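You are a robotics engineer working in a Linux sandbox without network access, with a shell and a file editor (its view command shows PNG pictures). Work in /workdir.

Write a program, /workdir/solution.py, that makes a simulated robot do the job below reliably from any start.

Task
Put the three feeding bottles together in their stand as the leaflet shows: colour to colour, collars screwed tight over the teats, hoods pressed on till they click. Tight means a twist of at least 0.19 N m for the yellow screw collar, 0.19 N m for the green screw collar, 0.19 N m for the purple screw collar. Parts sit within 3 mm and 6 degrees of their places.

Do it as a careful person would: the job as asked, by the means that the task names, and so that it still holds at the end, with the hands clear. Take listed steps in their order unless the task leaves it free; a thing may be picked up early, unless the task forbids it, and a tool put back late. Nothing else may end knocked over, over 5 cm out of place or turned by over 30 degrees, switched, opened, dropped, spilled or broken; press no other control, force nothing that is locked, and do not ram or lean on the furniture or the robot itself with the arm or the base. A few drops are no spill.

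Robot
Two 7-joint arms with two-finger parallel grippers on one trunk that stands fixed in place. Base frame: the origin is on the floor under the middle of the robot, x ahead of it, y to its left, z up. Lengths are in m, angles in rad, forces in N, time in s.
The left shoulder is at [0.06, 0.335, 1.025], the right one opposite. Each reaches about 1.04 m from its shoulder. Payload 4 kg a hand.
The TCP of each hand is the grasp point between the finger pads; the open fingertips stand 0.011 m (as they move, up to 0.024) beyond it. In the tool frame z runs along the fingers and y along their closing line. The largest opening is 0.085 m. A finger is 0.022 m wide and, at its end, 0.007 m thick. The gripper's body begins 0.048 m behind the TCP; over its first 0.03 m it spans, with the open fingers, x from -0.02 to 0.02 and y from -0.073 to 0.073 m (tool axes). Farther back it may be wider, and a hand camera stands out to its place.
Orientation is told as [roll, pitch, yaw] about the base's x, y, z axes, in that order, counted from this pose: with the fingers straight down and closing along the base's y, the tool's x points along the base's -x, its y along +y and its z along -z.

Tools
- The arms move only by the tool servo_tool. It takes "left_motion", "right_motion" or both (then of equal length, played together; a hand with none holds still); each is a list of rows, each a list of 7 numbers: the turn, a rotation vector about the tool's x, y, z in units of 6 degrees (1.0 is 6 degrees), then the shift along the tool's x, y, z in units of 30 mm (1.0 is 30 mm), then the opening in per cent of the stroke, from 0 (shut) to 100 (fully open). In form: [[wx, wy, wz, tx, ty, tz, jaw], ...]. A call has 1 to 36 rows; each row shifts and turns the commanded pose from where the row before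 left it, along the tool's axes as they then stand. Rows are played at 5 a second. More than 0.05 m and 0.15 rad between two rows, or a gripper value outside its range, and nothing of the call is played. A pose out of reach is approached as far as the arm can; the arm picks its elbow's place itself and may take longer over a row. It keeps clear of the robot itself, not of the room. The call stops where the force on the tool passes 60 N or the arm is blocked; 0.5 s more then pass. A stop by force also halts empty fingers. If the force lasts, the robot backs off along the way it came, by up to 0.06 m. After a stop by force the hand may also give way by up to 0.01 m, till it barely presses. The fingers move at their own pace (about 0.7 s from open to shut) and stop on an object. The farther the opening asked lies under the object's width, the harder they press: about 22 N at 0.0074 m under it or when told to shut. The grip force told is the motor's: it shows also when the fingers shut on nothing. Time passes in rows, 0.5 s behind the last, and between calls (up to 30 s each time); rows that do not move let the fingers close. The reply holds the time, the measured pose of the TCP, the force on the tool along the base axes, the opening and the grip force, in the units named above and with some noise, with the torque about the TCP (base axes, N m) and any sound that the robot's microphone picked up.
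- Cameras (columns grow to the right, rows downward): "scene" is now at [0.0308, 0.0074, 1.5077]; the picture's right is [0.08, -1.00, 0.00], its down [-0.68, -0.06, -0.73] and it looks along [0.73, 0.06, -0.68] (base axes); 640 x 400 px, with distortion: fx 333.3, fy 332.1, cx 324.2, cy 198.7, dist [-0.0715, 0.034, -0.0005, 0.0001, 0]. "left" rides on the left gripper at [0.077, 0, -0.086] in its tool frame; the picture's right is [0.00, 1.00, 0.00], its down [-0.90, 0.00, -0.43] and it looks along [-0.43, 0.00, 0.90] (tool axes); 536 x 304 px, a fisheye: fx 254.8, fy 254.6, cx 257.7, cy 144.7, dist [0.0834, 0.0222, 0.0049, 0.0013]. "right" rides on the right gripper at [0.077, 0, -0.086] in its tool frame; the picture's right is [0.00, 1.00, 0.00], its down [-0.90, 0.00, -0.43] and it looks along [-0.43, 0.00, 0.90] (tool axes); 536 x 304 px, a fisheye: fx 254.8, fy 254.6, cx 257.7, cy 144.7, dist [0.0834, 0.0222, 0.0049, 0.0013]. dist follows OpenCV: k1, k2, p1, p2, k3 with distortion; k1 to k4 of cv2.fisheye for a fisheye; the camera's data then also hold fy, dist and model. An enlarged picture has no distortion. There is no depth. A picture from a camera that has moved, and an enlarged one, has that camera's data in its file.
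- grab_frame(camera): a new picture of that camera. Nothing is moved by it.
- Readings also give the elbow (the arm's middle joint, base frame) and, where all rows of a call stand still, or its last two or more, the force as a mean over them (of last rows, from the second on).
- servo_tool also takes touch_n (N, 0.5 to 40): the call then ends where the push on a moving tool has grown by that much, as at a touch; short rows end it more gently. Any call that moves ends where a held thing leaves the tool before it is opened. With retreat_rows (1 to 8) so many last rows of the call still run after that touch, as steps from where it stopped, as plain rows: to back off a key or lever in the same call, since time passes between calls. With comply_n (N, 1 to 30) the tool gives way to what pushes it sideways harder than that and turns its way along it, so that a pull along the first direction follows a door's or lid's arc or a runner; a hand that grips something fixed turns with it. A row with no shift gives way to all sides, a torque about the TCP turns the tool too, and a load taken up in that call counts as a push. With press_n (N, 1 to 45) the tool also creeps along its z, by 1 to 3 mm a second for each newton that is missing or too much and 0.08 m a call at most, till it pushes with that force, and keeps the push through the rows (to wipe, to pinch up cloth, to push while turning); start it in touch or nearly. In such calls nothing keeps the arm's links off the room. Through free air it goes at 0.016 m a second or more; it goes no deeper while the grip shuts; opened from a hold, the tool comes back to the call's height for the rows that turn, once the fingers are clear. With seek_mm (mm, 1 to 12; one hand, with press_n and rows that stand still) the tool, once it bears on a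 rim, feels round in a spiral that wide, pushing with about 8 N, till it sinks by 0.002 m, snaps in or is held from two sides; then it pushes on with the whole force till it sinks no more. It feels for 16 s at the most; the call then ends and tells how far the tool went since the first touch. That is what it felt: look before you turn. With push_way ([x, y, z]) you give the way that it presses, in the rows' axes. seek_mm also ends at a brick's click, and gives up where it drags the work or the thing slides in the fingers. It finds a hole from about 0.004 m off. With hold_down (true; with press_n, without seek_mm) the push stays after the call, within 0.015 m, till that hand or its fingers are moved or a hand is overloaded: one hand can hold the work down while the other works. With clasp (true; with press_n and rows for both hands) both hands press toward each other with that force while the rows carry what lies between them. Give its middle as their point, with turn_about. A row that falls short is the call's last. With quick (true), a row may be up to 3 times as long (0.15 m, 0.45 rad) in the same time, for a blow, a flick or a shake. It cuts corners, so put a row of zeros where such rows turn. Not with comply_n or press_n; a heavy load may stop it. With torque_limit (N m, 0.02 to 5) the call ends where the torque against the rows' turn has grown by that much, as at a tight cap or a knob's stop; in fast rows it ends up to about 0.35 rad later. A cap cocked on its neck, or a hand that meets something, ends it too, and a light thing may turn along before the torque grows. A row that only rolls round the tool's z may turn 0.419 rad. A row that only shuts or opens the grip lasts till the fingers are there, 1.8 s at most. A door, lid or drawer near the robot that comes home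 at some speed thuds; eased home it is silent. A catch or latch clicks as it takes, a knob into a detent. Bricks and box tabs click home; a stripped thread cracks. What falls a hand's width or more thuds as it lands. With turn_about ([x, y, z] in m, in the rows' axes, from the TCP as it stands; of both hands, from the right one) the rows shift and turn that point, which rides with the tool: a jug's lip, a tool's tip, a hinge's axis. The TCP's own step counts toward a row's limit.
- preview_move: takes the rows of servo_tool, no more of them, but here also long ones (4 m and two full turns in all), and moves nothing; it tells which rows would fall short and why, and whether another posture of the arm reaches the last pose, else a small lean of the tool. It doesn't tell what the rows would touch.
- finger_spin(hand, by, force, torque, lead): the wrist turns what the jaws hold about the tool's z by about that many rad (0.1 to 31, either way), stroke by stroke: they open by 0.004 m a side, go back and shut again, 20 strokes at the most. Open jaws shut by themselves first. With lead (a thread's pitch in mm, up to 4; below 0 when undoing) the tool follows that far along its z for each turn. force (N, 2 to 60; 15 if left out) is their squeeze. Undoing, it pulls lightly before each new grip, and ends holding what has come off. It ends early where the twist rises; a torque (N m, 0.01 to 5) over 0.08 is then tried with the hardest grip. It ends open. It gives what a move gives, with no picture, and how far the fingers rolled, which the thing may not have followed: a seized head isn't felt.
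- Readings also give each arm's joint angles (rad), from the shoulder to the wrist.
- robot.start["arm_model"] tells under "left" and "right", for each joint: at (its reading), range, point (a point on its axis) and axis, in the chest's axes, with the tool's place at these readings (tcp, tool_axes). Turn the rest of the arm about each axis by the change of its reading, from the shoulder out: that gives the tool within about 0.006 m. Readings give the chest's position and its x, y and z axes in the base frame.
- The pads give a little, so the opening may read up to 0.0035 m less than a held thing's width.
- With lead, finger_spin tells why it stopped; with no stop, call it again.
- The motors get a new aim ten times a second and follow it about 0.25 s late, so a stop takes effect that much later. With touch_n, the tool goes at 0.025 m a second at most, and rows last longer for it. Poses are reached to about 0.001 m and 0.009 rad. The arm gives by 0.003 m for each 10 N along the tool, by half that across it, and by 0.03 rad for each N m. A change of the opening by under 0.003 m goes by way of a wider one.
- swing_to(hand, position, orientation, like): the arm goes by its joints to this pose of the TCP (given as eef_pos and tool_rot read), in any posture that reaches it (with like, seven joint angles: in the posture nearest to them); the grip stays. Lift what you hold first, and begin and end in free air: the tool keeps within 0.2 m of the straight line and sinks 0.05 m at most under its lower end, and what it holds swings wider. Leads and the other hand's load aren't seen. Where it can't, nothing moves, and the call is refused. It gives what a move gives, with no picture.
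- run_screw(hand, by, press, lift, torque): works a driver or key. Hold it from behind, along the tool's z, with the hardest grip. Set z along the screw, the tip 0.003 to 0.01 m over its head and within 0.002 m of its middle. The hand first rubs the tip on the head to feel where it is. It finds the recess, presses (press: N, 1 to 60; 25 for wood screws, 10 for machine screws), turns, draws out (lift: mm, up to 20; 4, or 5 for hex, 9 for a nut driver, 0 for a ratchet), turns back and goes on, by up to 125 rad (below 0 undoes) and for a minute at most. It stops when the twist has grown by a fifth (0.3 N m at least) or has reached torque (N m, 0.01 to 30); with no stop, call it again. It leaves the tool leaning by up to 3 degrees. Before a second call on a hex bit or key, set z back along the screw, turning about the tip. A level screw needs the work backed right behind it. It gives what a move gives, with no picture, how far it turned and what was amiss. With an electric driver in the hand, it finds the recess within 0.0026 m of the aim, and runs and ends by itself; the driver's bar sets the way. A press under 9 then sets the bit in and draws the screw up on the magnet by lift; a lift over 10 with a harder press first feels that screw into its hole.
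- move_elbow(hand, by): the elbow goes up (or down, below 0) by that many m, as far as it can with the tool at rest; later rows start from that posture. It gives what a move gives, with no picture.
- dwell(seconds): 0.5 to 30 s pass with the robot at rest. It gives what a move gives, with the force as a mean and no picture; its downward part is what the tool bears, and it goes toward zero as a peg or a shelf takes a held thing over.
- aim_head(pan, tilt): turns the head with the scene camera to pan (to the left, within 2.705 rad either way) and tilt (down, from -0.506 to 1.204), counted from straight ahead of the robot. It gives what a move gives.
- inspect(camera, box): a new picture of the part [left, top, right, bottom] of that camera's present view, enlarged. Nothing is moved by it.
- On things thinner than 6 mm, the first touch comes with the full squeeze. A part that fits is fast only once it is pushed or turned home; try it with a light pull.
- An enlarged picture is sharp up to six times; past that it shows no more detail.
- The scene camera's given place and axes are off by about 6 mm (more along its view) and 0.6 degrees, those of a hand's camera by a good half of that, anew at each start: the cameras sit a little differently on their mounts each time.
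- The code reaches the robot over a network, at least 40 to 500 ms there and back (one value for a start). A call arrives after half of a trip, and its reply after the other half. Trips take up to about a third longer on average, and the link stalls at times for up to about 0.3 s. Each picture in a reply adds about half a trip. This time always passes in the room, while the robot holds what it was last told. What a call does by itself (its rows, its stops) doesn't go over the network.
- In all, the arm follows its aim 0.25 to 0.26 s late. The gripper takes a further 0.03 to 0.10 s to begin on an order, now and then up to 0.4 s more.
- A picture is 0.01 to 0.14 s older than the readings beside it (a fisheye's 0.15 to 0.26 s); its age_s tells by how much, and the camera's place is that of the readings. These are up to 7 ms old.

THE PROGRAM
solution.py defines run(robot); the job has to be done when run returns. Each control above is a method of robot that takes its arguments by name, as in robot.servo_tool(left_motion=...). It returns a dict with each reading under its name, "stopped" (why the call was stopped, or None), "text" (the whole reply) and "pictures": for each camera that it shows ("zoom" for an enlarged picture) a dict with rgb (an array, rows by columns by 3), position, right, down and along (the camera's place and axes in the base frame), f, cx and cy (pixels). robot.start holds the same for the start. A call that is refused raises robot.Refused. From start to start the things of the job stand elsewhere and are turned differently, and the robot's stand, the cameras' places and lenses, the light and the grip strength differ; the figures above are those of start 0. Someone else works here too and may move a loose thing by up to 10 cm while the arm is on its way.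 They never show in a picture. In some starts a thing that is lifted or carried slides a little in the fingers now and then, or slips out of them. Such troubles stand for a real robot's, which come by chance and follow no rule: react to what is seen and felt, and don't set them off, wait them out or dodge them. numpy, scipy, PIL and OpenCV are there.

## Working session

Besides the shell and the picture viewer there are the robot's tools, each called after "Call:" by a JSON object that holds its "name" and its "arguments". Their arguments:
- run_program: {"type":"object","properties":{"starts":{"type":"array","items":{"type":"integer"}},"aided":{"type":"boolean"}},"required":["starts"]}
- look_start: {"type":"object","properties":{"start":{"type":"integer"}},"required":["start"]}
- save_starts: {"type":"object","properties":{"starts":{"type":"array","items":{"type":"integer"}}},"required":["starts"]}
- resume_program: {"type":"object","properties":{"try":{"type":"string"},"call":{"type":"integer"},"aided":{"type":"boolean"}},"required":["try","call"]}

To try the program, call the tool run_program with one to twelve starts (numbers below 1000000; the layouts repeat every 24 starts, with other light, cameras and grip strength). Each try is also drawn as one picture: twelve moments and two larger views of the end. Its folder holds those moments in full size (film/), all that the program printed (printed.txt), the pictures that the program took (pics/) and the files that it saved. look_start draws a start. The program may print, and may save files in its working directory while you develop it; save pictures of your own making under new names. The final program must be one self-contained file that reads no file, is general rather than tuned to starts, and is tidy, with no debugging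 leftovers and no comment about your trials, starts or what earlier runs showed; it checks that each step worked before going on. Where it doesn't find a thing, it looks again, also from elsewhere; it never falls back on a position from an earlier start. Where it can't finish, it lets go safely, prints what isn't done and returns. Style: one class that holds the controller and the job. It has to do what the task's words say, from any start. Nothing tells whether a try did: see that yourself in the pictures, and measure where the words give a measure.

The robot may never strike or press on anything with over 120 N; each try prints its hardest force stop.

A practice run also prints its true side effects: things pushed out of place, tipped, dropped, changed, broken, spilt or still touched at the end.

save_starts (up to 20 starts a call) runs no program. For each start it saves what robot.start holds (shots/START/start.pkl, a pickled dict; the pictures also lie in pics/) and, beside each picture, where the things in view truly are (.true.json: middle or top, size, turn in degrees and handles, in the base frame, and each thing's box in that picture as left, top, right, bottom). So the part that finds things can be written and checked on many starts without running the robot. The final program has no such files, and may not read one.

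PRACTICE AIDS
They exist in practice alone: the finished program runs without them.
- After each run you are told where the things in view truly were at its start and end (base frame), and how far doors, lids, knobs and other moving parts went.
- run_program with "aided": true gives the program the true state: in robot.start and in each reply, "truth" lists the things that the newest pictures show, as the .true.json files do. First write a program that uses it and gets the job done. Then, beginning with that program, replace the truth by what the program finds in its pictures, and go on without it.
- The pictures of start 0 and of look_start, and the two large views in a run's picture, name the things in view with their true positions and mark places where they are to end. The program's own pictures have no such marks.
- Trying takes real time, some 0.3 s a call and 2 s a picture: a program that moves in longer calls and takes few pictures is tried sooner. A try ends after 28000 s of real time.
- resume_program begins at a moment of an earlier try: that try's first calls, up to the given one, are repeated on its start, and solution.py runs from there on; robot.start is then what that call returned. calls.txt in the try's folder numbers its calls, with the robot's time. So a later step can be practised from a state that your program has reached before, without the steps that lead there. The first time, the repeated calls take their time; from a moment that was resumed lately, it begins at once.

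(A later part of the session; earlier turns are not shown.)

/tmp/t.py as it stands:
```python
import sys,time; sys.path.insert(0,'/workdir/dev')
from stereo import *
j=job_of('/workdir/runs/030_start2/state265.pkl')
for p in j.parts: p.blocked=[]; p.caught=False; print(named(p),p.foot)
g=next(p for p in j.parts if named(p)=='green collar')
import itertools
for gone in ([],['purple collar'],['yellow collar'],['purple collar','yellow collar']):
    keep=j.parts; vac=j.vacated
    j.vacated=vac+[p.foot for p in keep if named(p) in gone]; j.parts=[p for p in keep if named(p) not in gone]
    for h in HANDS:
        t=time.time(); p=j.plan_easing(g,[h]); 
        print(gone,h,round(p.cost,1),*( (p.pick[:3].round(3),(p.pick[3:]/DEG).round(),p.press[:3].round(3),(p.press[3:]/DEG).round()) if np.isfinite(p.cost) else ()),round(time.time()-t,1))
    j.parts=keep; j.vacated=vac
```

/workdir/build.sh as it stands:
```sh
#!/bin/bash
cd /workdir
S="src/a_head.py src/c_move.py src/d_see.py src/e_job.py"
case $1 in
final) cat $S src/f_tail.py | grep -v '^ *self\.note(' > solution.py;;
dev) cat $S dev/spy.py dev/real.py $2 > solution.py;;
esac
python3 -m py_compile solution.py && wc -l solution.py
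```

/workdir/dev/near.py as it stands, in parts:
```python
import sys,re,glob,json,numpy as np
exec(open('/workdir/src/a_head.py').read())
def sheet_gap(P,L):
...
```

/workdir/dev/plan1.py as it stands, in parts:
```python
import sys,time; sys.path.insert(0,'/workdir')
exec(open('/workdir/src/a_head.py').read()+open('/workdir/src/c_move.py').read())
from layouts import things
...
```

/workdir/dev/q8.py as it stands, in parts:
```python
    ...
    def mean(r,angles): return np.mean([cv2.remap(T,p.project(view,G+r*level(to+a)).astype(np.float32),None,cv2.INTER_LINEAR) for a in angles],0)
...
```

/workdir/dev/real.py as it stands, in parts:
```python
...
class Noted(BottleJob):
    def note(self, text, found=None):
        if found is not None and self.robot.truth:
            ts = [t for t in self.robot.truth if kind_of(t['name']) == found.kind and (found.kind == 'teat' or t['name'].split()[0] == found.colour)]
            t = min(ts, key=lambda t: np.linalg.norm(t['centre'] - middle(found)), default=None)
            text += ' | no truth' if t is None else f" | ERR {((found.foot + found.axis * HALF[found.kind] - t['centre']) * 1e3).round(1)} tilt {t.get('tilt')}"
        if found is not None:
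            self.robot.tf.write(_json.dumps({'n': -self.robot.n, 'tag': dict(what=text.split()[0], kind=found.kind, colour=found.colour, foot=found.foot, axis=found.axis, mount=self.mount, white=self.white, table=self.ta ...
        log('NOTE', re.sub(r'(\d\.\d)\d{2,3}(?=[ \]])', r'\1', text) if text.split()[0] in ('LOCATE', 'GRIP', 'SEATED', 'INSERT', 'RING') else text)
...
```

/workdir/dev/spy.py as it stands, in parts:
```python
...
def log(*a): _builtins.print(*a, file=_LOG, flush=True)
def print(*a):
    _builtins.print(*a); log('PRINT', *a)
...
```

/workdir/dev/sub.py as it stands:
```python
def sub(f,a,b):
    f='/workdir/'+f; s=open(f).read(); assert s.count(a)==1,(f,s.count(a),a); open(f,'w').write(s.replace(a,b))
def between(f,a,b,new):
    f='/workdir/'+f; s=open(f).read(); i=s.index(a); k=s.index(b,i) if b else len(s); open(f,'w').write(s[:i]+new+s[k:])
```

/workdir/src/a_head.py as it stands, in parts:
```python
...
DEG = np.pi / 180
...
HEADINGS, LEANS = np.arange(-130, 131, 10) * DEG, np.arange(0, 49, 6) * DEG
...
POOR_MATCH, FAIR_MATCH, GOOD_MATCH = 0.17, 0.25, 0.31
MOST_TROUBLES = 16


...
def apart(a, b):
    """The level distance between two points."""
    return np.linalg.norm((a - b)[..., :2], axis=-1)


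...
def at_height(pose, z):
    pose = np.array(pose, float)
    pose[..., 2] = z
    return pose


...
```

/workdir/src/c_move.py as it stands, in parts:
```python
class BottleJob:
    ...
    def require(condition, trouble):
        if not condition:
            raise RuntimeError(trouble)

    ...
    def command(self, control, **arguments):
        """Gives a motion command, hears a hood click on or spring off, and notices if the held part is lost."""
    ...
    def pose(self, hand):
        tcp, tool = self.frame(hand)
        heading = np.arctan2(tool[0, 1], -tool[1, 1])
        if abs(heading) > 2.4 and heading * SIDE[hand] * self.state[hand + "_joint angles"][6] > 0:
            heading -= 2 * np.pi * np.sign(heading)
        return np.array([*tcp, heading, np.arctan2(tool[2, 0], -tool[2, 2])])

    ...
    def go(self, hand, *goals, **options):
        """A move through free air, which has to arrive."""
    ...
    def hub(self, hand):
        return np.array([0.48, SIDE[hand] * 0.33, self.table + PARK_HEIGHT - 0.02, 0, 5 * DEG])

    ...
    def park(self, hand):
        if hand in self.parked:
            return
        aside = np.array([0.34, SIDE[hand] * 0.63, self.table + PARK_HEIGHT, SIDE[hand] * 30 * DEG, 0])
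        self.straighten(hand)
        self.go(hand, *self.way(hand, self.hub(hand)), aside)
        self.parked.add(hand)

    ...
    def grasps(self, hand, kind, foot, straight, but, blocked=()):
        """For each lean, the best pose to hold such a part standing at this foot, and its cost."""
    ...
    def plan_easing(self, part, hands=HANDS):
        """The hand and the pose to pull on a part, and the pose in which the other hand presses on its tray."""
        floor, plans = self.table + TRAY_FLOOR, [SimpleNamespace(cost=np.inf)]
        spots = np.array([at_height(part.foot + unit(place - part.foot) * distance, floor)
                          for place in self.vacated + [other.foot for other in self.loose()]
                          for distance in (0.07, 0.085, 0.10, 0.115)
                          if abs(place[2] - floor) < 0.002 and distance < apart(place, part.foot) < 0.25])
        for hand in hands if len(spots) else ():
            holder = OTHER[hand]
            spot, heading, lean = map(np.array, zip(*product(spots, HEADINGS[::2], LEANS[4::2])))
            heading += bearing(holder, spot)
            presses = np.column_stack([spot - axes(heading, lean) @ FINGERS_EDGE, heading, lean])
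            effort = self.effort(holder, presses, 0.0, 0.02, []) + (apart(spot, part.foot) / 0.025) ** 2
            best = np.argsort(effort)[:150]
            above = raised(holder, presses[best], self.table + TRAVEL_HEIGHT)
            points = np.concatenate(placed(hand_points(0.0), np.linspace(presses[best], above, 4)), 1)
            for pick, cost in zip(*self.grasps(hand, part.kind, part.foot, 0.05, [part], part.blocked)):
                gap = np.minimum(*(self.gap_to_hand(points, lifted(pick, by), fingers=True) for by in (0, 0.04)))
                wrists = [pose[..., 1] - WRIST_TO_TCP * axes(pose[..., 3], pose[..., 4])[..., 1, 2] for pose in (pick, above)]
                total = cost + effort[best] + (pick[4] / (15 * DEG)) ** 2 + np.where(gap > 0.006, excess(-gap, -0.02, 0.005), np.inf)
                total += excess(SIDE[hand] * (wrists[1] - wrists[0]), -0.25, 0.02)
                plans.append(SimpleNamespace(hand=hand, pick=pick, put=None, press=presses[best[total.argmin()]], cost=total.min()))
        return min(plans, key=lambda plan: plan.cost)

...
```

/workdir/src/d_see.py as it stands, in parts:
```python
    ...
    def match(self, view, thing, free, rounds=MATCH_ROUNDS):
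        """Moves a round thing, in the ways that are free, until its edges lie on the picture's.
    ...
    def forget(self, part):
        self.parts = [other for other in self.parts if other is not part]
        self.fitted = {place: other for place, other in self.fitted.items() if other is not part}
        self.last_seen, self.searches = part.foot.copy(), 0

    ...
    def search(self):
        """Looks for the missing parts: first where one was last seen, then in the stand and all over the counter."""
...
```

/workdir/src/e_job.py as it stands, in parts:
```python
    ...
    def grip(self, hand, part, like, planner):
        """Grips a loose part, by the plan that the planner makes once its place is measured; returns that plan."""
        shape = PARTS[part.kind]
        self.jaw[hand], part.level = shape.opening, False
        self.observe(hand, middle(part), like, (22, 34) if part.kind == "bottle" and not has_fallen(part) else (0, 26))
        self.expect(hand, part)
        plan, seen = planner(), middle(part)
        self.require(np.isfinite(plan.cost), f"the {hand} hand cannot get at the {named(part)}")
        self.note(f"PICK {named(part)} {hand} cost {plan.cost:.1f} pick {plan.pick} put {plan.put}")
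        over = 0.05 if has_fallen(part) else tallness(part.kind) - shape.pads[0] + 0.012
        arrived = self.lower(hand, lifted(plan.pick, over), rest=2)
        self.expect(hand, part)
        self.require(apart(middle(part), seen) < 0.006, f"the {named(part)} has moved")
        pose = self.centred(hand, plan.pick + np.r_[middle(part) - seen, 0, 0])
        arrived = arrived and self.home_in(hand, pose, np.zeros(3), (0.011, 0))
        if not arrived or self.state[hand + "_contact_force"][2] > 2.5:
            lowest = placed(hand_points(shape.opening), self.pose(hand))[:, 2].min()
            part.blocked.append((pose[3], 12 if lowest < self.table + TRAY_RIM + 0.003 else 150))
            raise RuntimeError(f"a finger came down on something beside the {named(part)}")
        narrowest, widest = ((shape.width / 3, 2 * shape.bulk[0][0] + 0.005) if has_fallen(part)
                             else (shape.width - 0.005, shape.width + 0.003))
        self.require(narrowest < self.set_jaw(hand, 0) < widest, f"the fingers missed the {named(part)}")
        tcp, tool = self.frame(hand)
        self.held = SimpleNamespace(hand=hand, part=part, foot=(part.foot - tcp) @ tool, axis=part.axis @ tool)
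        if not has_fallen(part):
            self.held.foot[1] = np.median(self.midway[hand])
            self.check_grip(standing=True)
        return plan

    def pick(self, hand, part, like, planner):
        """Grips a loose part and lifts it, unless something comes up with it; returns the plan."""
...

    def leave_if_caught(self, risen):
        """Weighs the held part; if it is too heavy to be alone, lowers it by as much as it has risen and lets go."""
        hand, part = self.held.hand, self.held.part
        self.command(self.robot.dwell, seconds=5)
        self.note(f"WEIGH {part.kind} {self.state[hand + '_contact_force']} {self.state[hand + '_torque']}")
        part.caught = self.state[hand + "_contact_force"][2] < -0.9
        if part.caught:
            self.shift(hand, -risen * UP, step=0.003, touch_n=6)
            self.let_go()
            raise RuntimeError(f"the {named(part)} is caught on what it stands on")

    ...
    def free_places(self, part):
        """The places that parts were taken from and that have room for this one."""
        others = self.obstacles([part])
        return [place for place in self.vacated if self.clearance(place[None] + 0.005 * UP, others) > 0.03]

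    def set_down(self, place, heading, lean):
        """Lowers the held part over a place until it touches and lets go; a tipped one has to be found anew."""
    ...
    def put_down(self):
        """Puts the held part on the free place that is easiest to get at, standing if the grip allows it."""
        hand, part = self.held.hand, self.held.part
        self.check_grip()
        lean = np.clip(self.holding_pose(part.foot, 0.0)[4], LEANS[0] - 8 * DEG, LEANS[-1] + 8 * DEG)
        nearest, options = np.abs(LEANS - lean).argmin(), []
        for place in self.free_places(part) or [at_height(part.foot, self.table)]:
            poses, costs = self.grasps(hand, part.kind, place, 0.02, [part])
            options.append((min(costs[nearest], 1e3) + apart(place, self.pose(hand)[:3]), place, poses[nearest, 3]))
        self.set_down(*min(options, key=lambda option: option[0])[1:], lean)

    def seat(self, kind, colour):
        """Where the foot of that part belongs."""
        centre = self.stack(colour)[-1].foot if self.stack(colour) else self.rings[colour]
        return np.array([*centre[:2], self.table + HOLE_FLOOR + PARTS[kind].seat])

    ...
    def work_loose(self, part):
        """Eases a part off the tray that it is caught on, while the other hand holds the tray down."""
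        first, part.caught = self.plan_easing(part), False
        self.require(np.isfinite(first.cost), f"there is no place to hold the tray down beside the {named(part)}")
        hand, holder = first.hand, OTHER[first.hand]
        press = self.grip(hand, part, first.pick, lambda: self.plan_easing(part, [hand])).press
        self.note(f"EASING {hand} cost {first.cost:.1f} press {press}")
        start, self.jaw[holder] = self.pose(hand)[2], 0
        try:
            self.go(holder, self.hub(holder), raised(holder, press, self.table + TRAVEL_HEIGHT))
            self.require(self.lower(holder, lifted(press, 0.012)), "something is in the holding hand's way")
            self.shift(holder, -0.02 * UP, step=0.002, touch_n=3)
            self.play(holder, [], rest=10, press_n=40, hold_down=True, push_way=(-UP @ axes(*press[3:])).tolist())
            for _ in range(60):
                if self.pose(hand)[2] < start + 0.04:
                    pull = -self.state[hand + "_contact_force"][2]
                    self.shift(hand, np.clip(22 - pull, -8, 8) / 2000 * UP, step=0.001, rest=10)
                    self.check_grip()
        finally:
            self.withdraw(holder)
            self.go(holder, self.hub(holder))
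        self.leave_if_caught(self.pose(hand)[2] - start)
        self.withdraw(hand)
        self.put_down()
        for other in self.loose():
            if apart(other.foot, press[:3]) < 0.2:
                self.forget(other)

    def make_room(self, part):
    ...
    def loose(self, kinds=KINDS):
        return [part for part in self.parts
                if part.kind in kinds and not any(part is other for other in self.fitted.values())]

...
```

```bash
cd /workdir && sed -n 329,340p runs/036_start3/log.txt | sed -E 's/ F \[[^]]*\] T \[[^]]*\]//' | cut -c1-330; echo; grep -n -m2 -B5 "did not get" runs/036_start46/log.txt | tail -6 | sed -E 's/ F \[[^]]*\] T \[[^]]*\]//' | cut -c1-330; for s in 2 26; do echo; python3 - $s <<'E'
import sys,re
L=open(f'/workdir/runs/036_start{sys.argv[1]}/log.txt').read().split('\n')
on=False;row=[]
for l in L:
    if 'PICK green collar' in l: print(l[:170])
    if 'EASING' in l: print(l[:150]); on=True
    if on:
        m=re.match(r'#(\d+) \[([\d.]+)\|\d+\] servo (\w) n=(\d+) \[([-\d.]+), ([-\d.]+), ([-\d.]+)\] h([-\d.]+) l([-\d.]+) r[-\d.]+ F \[([-\d.]+), ([-\d.]+), ([-\d.]+)\]',l)
        if m and int(m[4])>=10: row.append(f'{m[3]}{float(m[7])*1e3-900:.1f}/{float(m[12]):.0f}')
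        m=re.search(r'GRIP collar (SLID)?.*turned \[([^\]]*)\] ([\d.]+).*ERR \[([^\]]*)\] tilt (\d+)',l)
        if m and (m[1] or int(m[5])>2): row.append(f"({'S' if m[1] else ''}{m[3]} e{max(abs(float(x)) for x in m[4].split()):.0f} t{m[5]})")
        if 'WEIGH' in l or 'PRINT' in l: print(*row); print(l[:100]); row=[]; on=False
E
done
```

```text
#206 [437.7|697] servo l n=9 [0.3373, 0.6302, 1.2164] h29.9 l0.0 r0.1 o 0.0118 g 0.1 q [-1.05, 0.28, -0.35, 0.99, 0.1, 1.88, 0.22]   
#207 [444.3|703] servo r n=36 [0.5808, -0.0009, 1.1535] h-49.1 l26.6 r-0.1 o 0.056 g 26.7 q [0.8, 0.91, 0.11, 0.16, 0.42, 2.04, -1.39]   ['right hand out of reach, approached as far as the arm can: row 30 (row 30: joint 6 at its end (1 is at the shoulder); short by 0.011 m and 0.035 rad)']
PRINT Trouble: the right hand did not get where it was sent.
#208 [450.8|708] servo r n=29 [0.481, -0.3299, 1.1996] h-0.0 l5.0 r0.0 o 0.056 g 27.1 q [0.0, 0.21, 0.01, 1.13, -0.0, 1.71, 0.01]   
#209 [451.9|709] swing r n=0 [0.4804, -0.3309, 1.2006] h-0.0 l5.0 r0.0 o 0.056 g 26.7 q [0.0, 0.21, 0.01, 1.13, -0.0, 1.72, 0.01] {'position': [0.48, -0.33, 1.2], 'orientation': [0.0, 0.087, 3.142], 'like': [0.013, 0.209, -0.0, 1.131, 0.001, 1.715, -0.013]}  
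#210 inspect {'camera': 'right', 'box': [94, 40, 422, 304]}
NOTE GRIP bottle still [-0.1 -0.0 -0.0] 0.43 slid [ 0.8 -0.5  0.6] turned [0.2 0.7 0.1] 0.45 | ERR [-0.2 -0.5  1. ] tilt 37
#211 [459.4|718] servo r n=36 [0.5807, -0.0016, 1.1548] h-49.1 l26.3 r0.1 o 0.056 g 26.3 q [0.79, 0.93, 0.12, 0.12, 0.41, 2.06, -1.37]   ['right hand out of reach, approached as far as the arm can: row 30 (row 30: joint 6 at its end (1 is at the shoulder); short by 0.01 m and 0.035 rad)']
PRINT Trouble: the right hand did not get where it was sent.
#212 [465.9|722] servo r n=29 [0.4787, -0.3291, 1.1997] h-0.1 l5.4 r-0.3 o 0.056 g 27.3 q [0.01, 0.2, 0.03, 1.14, -0.01, 1.7, 0.01]   
#213 [466.8|723] swing r n=0 [0.4807, -0.3305, 1.2] h-0.1 l5.1 r0.1 o 0.056 g 26.8 q [0.02, 0.21, 0.03, 1.13, -0.0, 1.71, 0.01] {'position': [0.48, -0.33, 1.2], 'orientation': [0.0, 0.087, 3.142], 'like': [0.013, 0.209, -0.0, 1.131, 0.001, 1.715, -0.013]}  
#214 inspect {'camera': 'right', 'box': [94, 40, 422, 304]}

346-#221 inspect {'camera': 'right', 'box': [93, 40, 421, 304]}
347-NOTE GRIP bottle SLID still [-1.5  0.5   0.6] 0.28 slid [1.8 0.6 3.1 ] turned [-0.0  2.7 -0.0] 0.43 | ERR [-0.2 -0.5 -0.5] tilt 41
348-#222 [509.6|733] servo l n=16 [0.3405, 0.6314, 1.2206] h30.0 l-0.1 r-0.0 o 0.0121 g 0.1 q [-0.3, 0.32, 0.86, 0.99, -0.26, 1.93, 0.53]   
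349-#223 [517.5|742] servo r n=36 [0.5417, -0.0406, 1.1701] h-28.4 l45.1 r-0.1 o 0.055 g 21.5 q [0.5, 0.54, -0.8, 1.18, 1.16, 1.68, -1.68]   
350-#224 [520.4|745] servo r n=36 [0.5639, 0.0787, 1.1564] h-40.9 l45.3 r-0.3 o 0.055 g 22.0 q [1.01, 1.06, -0.51, 0.05, 1.38, 2.01, -1.35]   ['right hand out of reach, approached as far as the arm can: row 11 (row 11: joint 4, 6 at its end (1 is at the shoulder); short by 0.007 m and 0.017 ra']
351:PRINT Trouble: the right hand did not get where it was sent.

NOTE EASING left cost 21.0 press [0.4897 0.4656 0.9271 1.2549 0.8378]
r219.3/1 r41.8/0 r28.0/1 r27.2/2 l79.2/-1 l83.4/-0 l87.5/-0 l91.7/-1 l94.4/-0 l99.0/0 l103.5/-0 l107.8/-1 l111.4/-0 l116.5/-1 r299.4/0
NOTE WEIGH bottle [-0.4, 0.4, -0.8] [-0.01, 0.02, 0.01]
NOTE PICK green collar left cost 0.1 pick [ 0.4827 -0.1095  0.9267 -0.8105  0.1047] put [ 0.561   0.0906  1.0302 -0.6289  0.1047]
NOTE PICK green collar left cost 13.9 pick [ 0.4804 -0.1097  0.9284 -0.287   0.5236] put None
NOTE PICK green collar right cost 0.7 pick [ 0.4847 -0.1097  0.9347  1.3585  0.2094] put [0.561  0.0871 1.031  0.8755 0.2094]
NOTE PICK green collar left cost 13.4 pick [ 0.4822 -0.1106  0.9284 -0.6369  0.4189] put None
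NOTE EASING left cost 13.9 press [ 0.5048 -0.1905  0.9271  1.5582  0.8378]
r218.8/0 r37.3/0 r28.2/1 r27.8/42 l28.3/-5 l28.5/-12 l28.6/-17 l29.0/-19 l29.6/-22 l30.0/-20 (S0.50 e1 t0) l30.4/-21 l30.8/-18 l31.2/-20 l31.6/-21 (S0.51 e1 t0) l31.9/-22 l32.4/-22 l32.9/-21 l33.4/-23 l33.9/-22 l34.4/-20 l34.9/-21 (S0.51 e1 t2) l49.9/-5 (S0.51 e0 t12) l54.2/0 (S0.50 e0 t9) l57.9/0 (0.49 e1 t9) l62.8/-0 (0.50 e1 t9) l65.2/0 (0.49 e0 t9) l69.0/1 (0.49 e1 t9) r299.4/0
NOTE WEIGH collar [0.1, -0.4, -0.8] [-0.01, 0.02, 0.02]
NOTE PICK green collar right cost 0.5 pick [ 0.5308 -0.2059  0.928   0.0918  0.3142] put [0.5602 0.0871 1.0315 0.7009 0.3142]

NOTE PICK green collar left cost 0.1 pick [ 0.4819 -0.1101  0.9272 -0.8121  0.1047] put [ 0.5597  0.0906  1.0307 -0.6299  0.1047]
NOTE PICK green collar left cost 13.9 pick [ 0.4803 -0.1104  0.929  -0.2878  0.5236] put None
NOTE EASING left cost 13.6 press [ 0.5155 -0.1849  0.9277  1.5619  0.8378]
r221.8/0 r38.5/-1 r28.1/0 r27.6/41 l33.3/-8 l33.6/-10 l34.0/-17 l34.4/-19 l34.9/-20 l35.4/-20 l35.9/-22 l36.4/-22 l36.9/-19 l37.3/-21 l37.8/-21 l38.2/-21 l38.6/-21 (S0.61 e1 t1) l40.8/-19 (S0.61 e0 t1) l64.5/-1 r300.8/0
PRINT Trouble: the green collar slipped out of the fingers.
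NOTE PICK green collar left cost 0.2 pick [ 0.4828 -0.1116  0.9323 -0.8128  0.1047] put [ 0.5594  0.0905  1.0307 -0.6302  0.1047]
NOTE PICK green collar left cost 13.9 pick [ 0.4804 -0.1109  0.9337 -0.2883  0.5236] put None
NOTE EASING left cost 14.6 press [ 0.5157 -0.1853  0.9277  1.5609  0.8378]
r221.1/-0 r38.3/-0 r28.0/1 r27.6/40 l34.5/-3 l34.6/-10 l35.0/-15 l35.6/-20 l40.2/-18 (S0.61 e1 t9) l49.9/-7 (S0.60 e1 t14) l56.9/1 (S0.59 e0 t11) l61.5/0 (0.59 e0 t11) l65.2/-0 (S0.61 e0 t11) l69.8/-1 (0.60 e1 t11) l73.2/-0 (0.59 e1 t11) l77.6/-0 (0.59 e1 t11) r220.5/1 r300.0/0
NOTE WEIGH collar [0.1, 0.0, 1.2] [-0.02, 0.0, 0.02]
NOTE PICK green collar right cost 0.5 pick [ 0.5309 -0.2033  0.928   0.2728  0.2094] put [0.5599 0.088  1.0315 0.8776 0.2094]
```

```bash
cd /workdir && cat > /tmp/ed.py <<'E'
exec(open('/workdir/dev/sub.py').read())
between('src/e_job.py','''    def leave_if_caught''','''        if part.caught:
''','''    def leave_if_caught(self, risen):
        """Weighs the held part; if it is too heavy to be alone, lowers it by as much as it has risen and lets go."""
        hand, part, surplus = self.held.hand, self.held.part, []
        # Single readings are too noisy for so small a load, so they are summed until the sum is plain.
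        while -2.5 < sum(surplus) < 3.5 and len(surplus) < 40:
            self.command(self.robot.dwell, seconds=0.5)
            surplus.append(-self.state[hand + "_contact_force"][2] - HEAVIEST)
        part.caught = sum(surplus) >= 3.5
        self.note(f"WEIGH {part.kind} {len(surplus)} mean {np.mean(surplus) + HEAVIEST:.2f}")
''')
sub('src/a_head.py','MOST_TROUBLES = 16\n','HEAVIEST = 0.8\nMOST_TROUBLES = 16\n')
between('src/e_job.py','''        nearest, options = np.abs(LEANS''','''    def seat(self''','''        nearest = np.abs(LEANS - lean).argmin()
        options = [(500, at_height(part.foot, self.table), *self.held.taken[3:])]
        for place in self.free_places(part):
            poses, costs = self.grasps(hand, part.kind, place, 0.02, [part])
            options.append((costs[nearest] + apart(place, self.pose(hand)[:3]), place, poses[nearest, 3], lean))
        self.set_down(*min(options, key=lambda option: option[0])[1:])

''')
sub('src/e_job.py','''"""Puts the held part on the free place that is easiest to get at, standing if the grip allows it."""''','''"""Puts the held part on the free place that is easiest to get at, or else back where it came from."""''')
sub('src/e_job.py','''        self.held = SimpleNamespace(hand=hand, part=part, foot=(part.foot - tcp) @ tool, axis=part.axis @ tool)
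''','''        self.held = SimpleNamespace(hand=hand, part=part, taken=pose, foot=(part.foot - tcp) @ tool,
                                    axis=part.axis @ tool)
''')
sub('src/e_job.py','''        first, part.caught = self.plan_easing(part), False
        self.require(np.isfinite(first.cost), f"there''','''        first = self.plan_easing(part)
        part.caught = np.isfinite(first.cost)
        self.require(part.caught, f"there''')
sub('src/e_job.py','''            self.go(holder, self.hub(holder))
        self.leave_if''','''            self.park(holder)
        self.leave_if''')
sub('src/c_move.py','(pick[4] / (15 * DEG)) ** 2 + np.where(gap','(pick[4] / (6 * DEG)) ** 2 + np.where(gap')
E
python3 /tmp/ed.py; python3 /tmp/t.py | tail -8 | grep left; for s in 2 26; do grep -h "FOUND" runs/036_start$s/log.txt | sed -n '13,$p' | cut -c1-100; grep -h "LOCATE.*hood\|LOCATE yellow collar" runs/036_start$s/log.txt | head -0;  grep -h "PICK.*\(hood\|yellow collar\)" runs/036_start$s/log.txt | cut -c1-80; done
```

```text
[] left 38.5 [ 0.483 -0.109  0.928] [-56.  24.] [ 0.556 -0.166  0.93 ] [109.  36.] 8.4
['purple collar'] left 25.4 [ 0.482 -0.109  0.928] [-46.  18.] [ 0.507 -0.199  0.93 ] [68. 36.] 8.0
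['yellow collar'] left 38.5 [ 0.483 -0.109  0.928] [-56.  24.] [ 0.556 -0.166  0.93 ] [109.  36.] 8.0
['purple collar', 'yellow collar'] left 25.4 [ 0.482 -0.109  0.928] [-46.  18.] [ 0.507 -0.199  0.93 ] [68. 36.] 7.2
NOTE FOUND teat score 0.48 | ERR [ 0.1  0.  -0.9] tilt 0
NOTE FOUND yellow bottle score 0.58 | ERR [ 0.8 -0.3 -0.5] tilt 0
NOTE FOUND teat score 0.56 | ERR [-0.2  0.4 -0.6] tilt 0
NOTE FOUND yellow hood score 0.60 | ERR [ 2.1 -0.5 -1.8] tilt 0
NOTE FOUND green hood score 0.56 | ERR [ 1.1  0.1 -1.5] tilt 0
NOTE FOUND purple hood score 0.51 | ERR [ 1.1  0.4 -0.9] tilt 0
NOTE FOUND green collar score 0.55 | ERR [0.7 0.3 0. ] tilt 0
NOTE PICK yellow collar right cost 1.3 pick [ 0.5387 -0.2967  0.9284 -0.6223  0.
NOTE PICK yellow hood right cost 2.2 pick [ 0.622  -0.1119  0.9314  0.7294  0.41
NOTE PICK green hood right cost 1.7 pick [ 0.6139 -0.2019  0.9314 -0.643   0.523
NOTE PICK purple hood right cost 1.9 pick [ 0.613  -0.2885  0.9314 -0.6195  0.52
NOTE FOUND green collar score 0.58 | ERR [ 1.3  0.2 -1.9] tilt 1
NOTE FOUND yellow hood score 0.63 | ERR [ 1.4  0.4 -0.4] tilt 0
NOTE FOUND green hood score 0.56 | ERR [ 1.7  1.2 -1.5] tilt 0
NOTE FOUND purple hood score 0.53 | ERR [ 1.6  0.7 -0.2] tilt 0
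NOTE FOUND green collar score 0.53 | ERR [0.8 0.5 0.7] tilt 0
NOTE PICK yellow collar right cost 1.4 pick [ 0.5383 -0.2962  0.9289 -0.6212  0.
NOTE PICK yellow hood right cost 2.0 pick [ 0.6216 -0.1092  0.9319  0.7338  0.41
NOTE PICK green hood right cost 1.7 pick [ 0.6167 -0.1998  0.932  -0.6405  0.523
NOTE PICK purple hood right cost 1.9 pick [ 0.6167 -0.287   0.932  -0.6174  0.52
```

```bash
cd /workdir && cat > /tmp/ed.py <<'E'
exec(open('/workdir/dev/sub.py').read())
sub('src/e_job.py','''        for other in self.loose():
            if apart(other.foot, press[:3]) < 0.2:
                self.forget(other)
''','')
E
python3 /tmp/ed.py; ./build.sh dev; cp -r src old/src_037
```

```text
1824 solution.py
```

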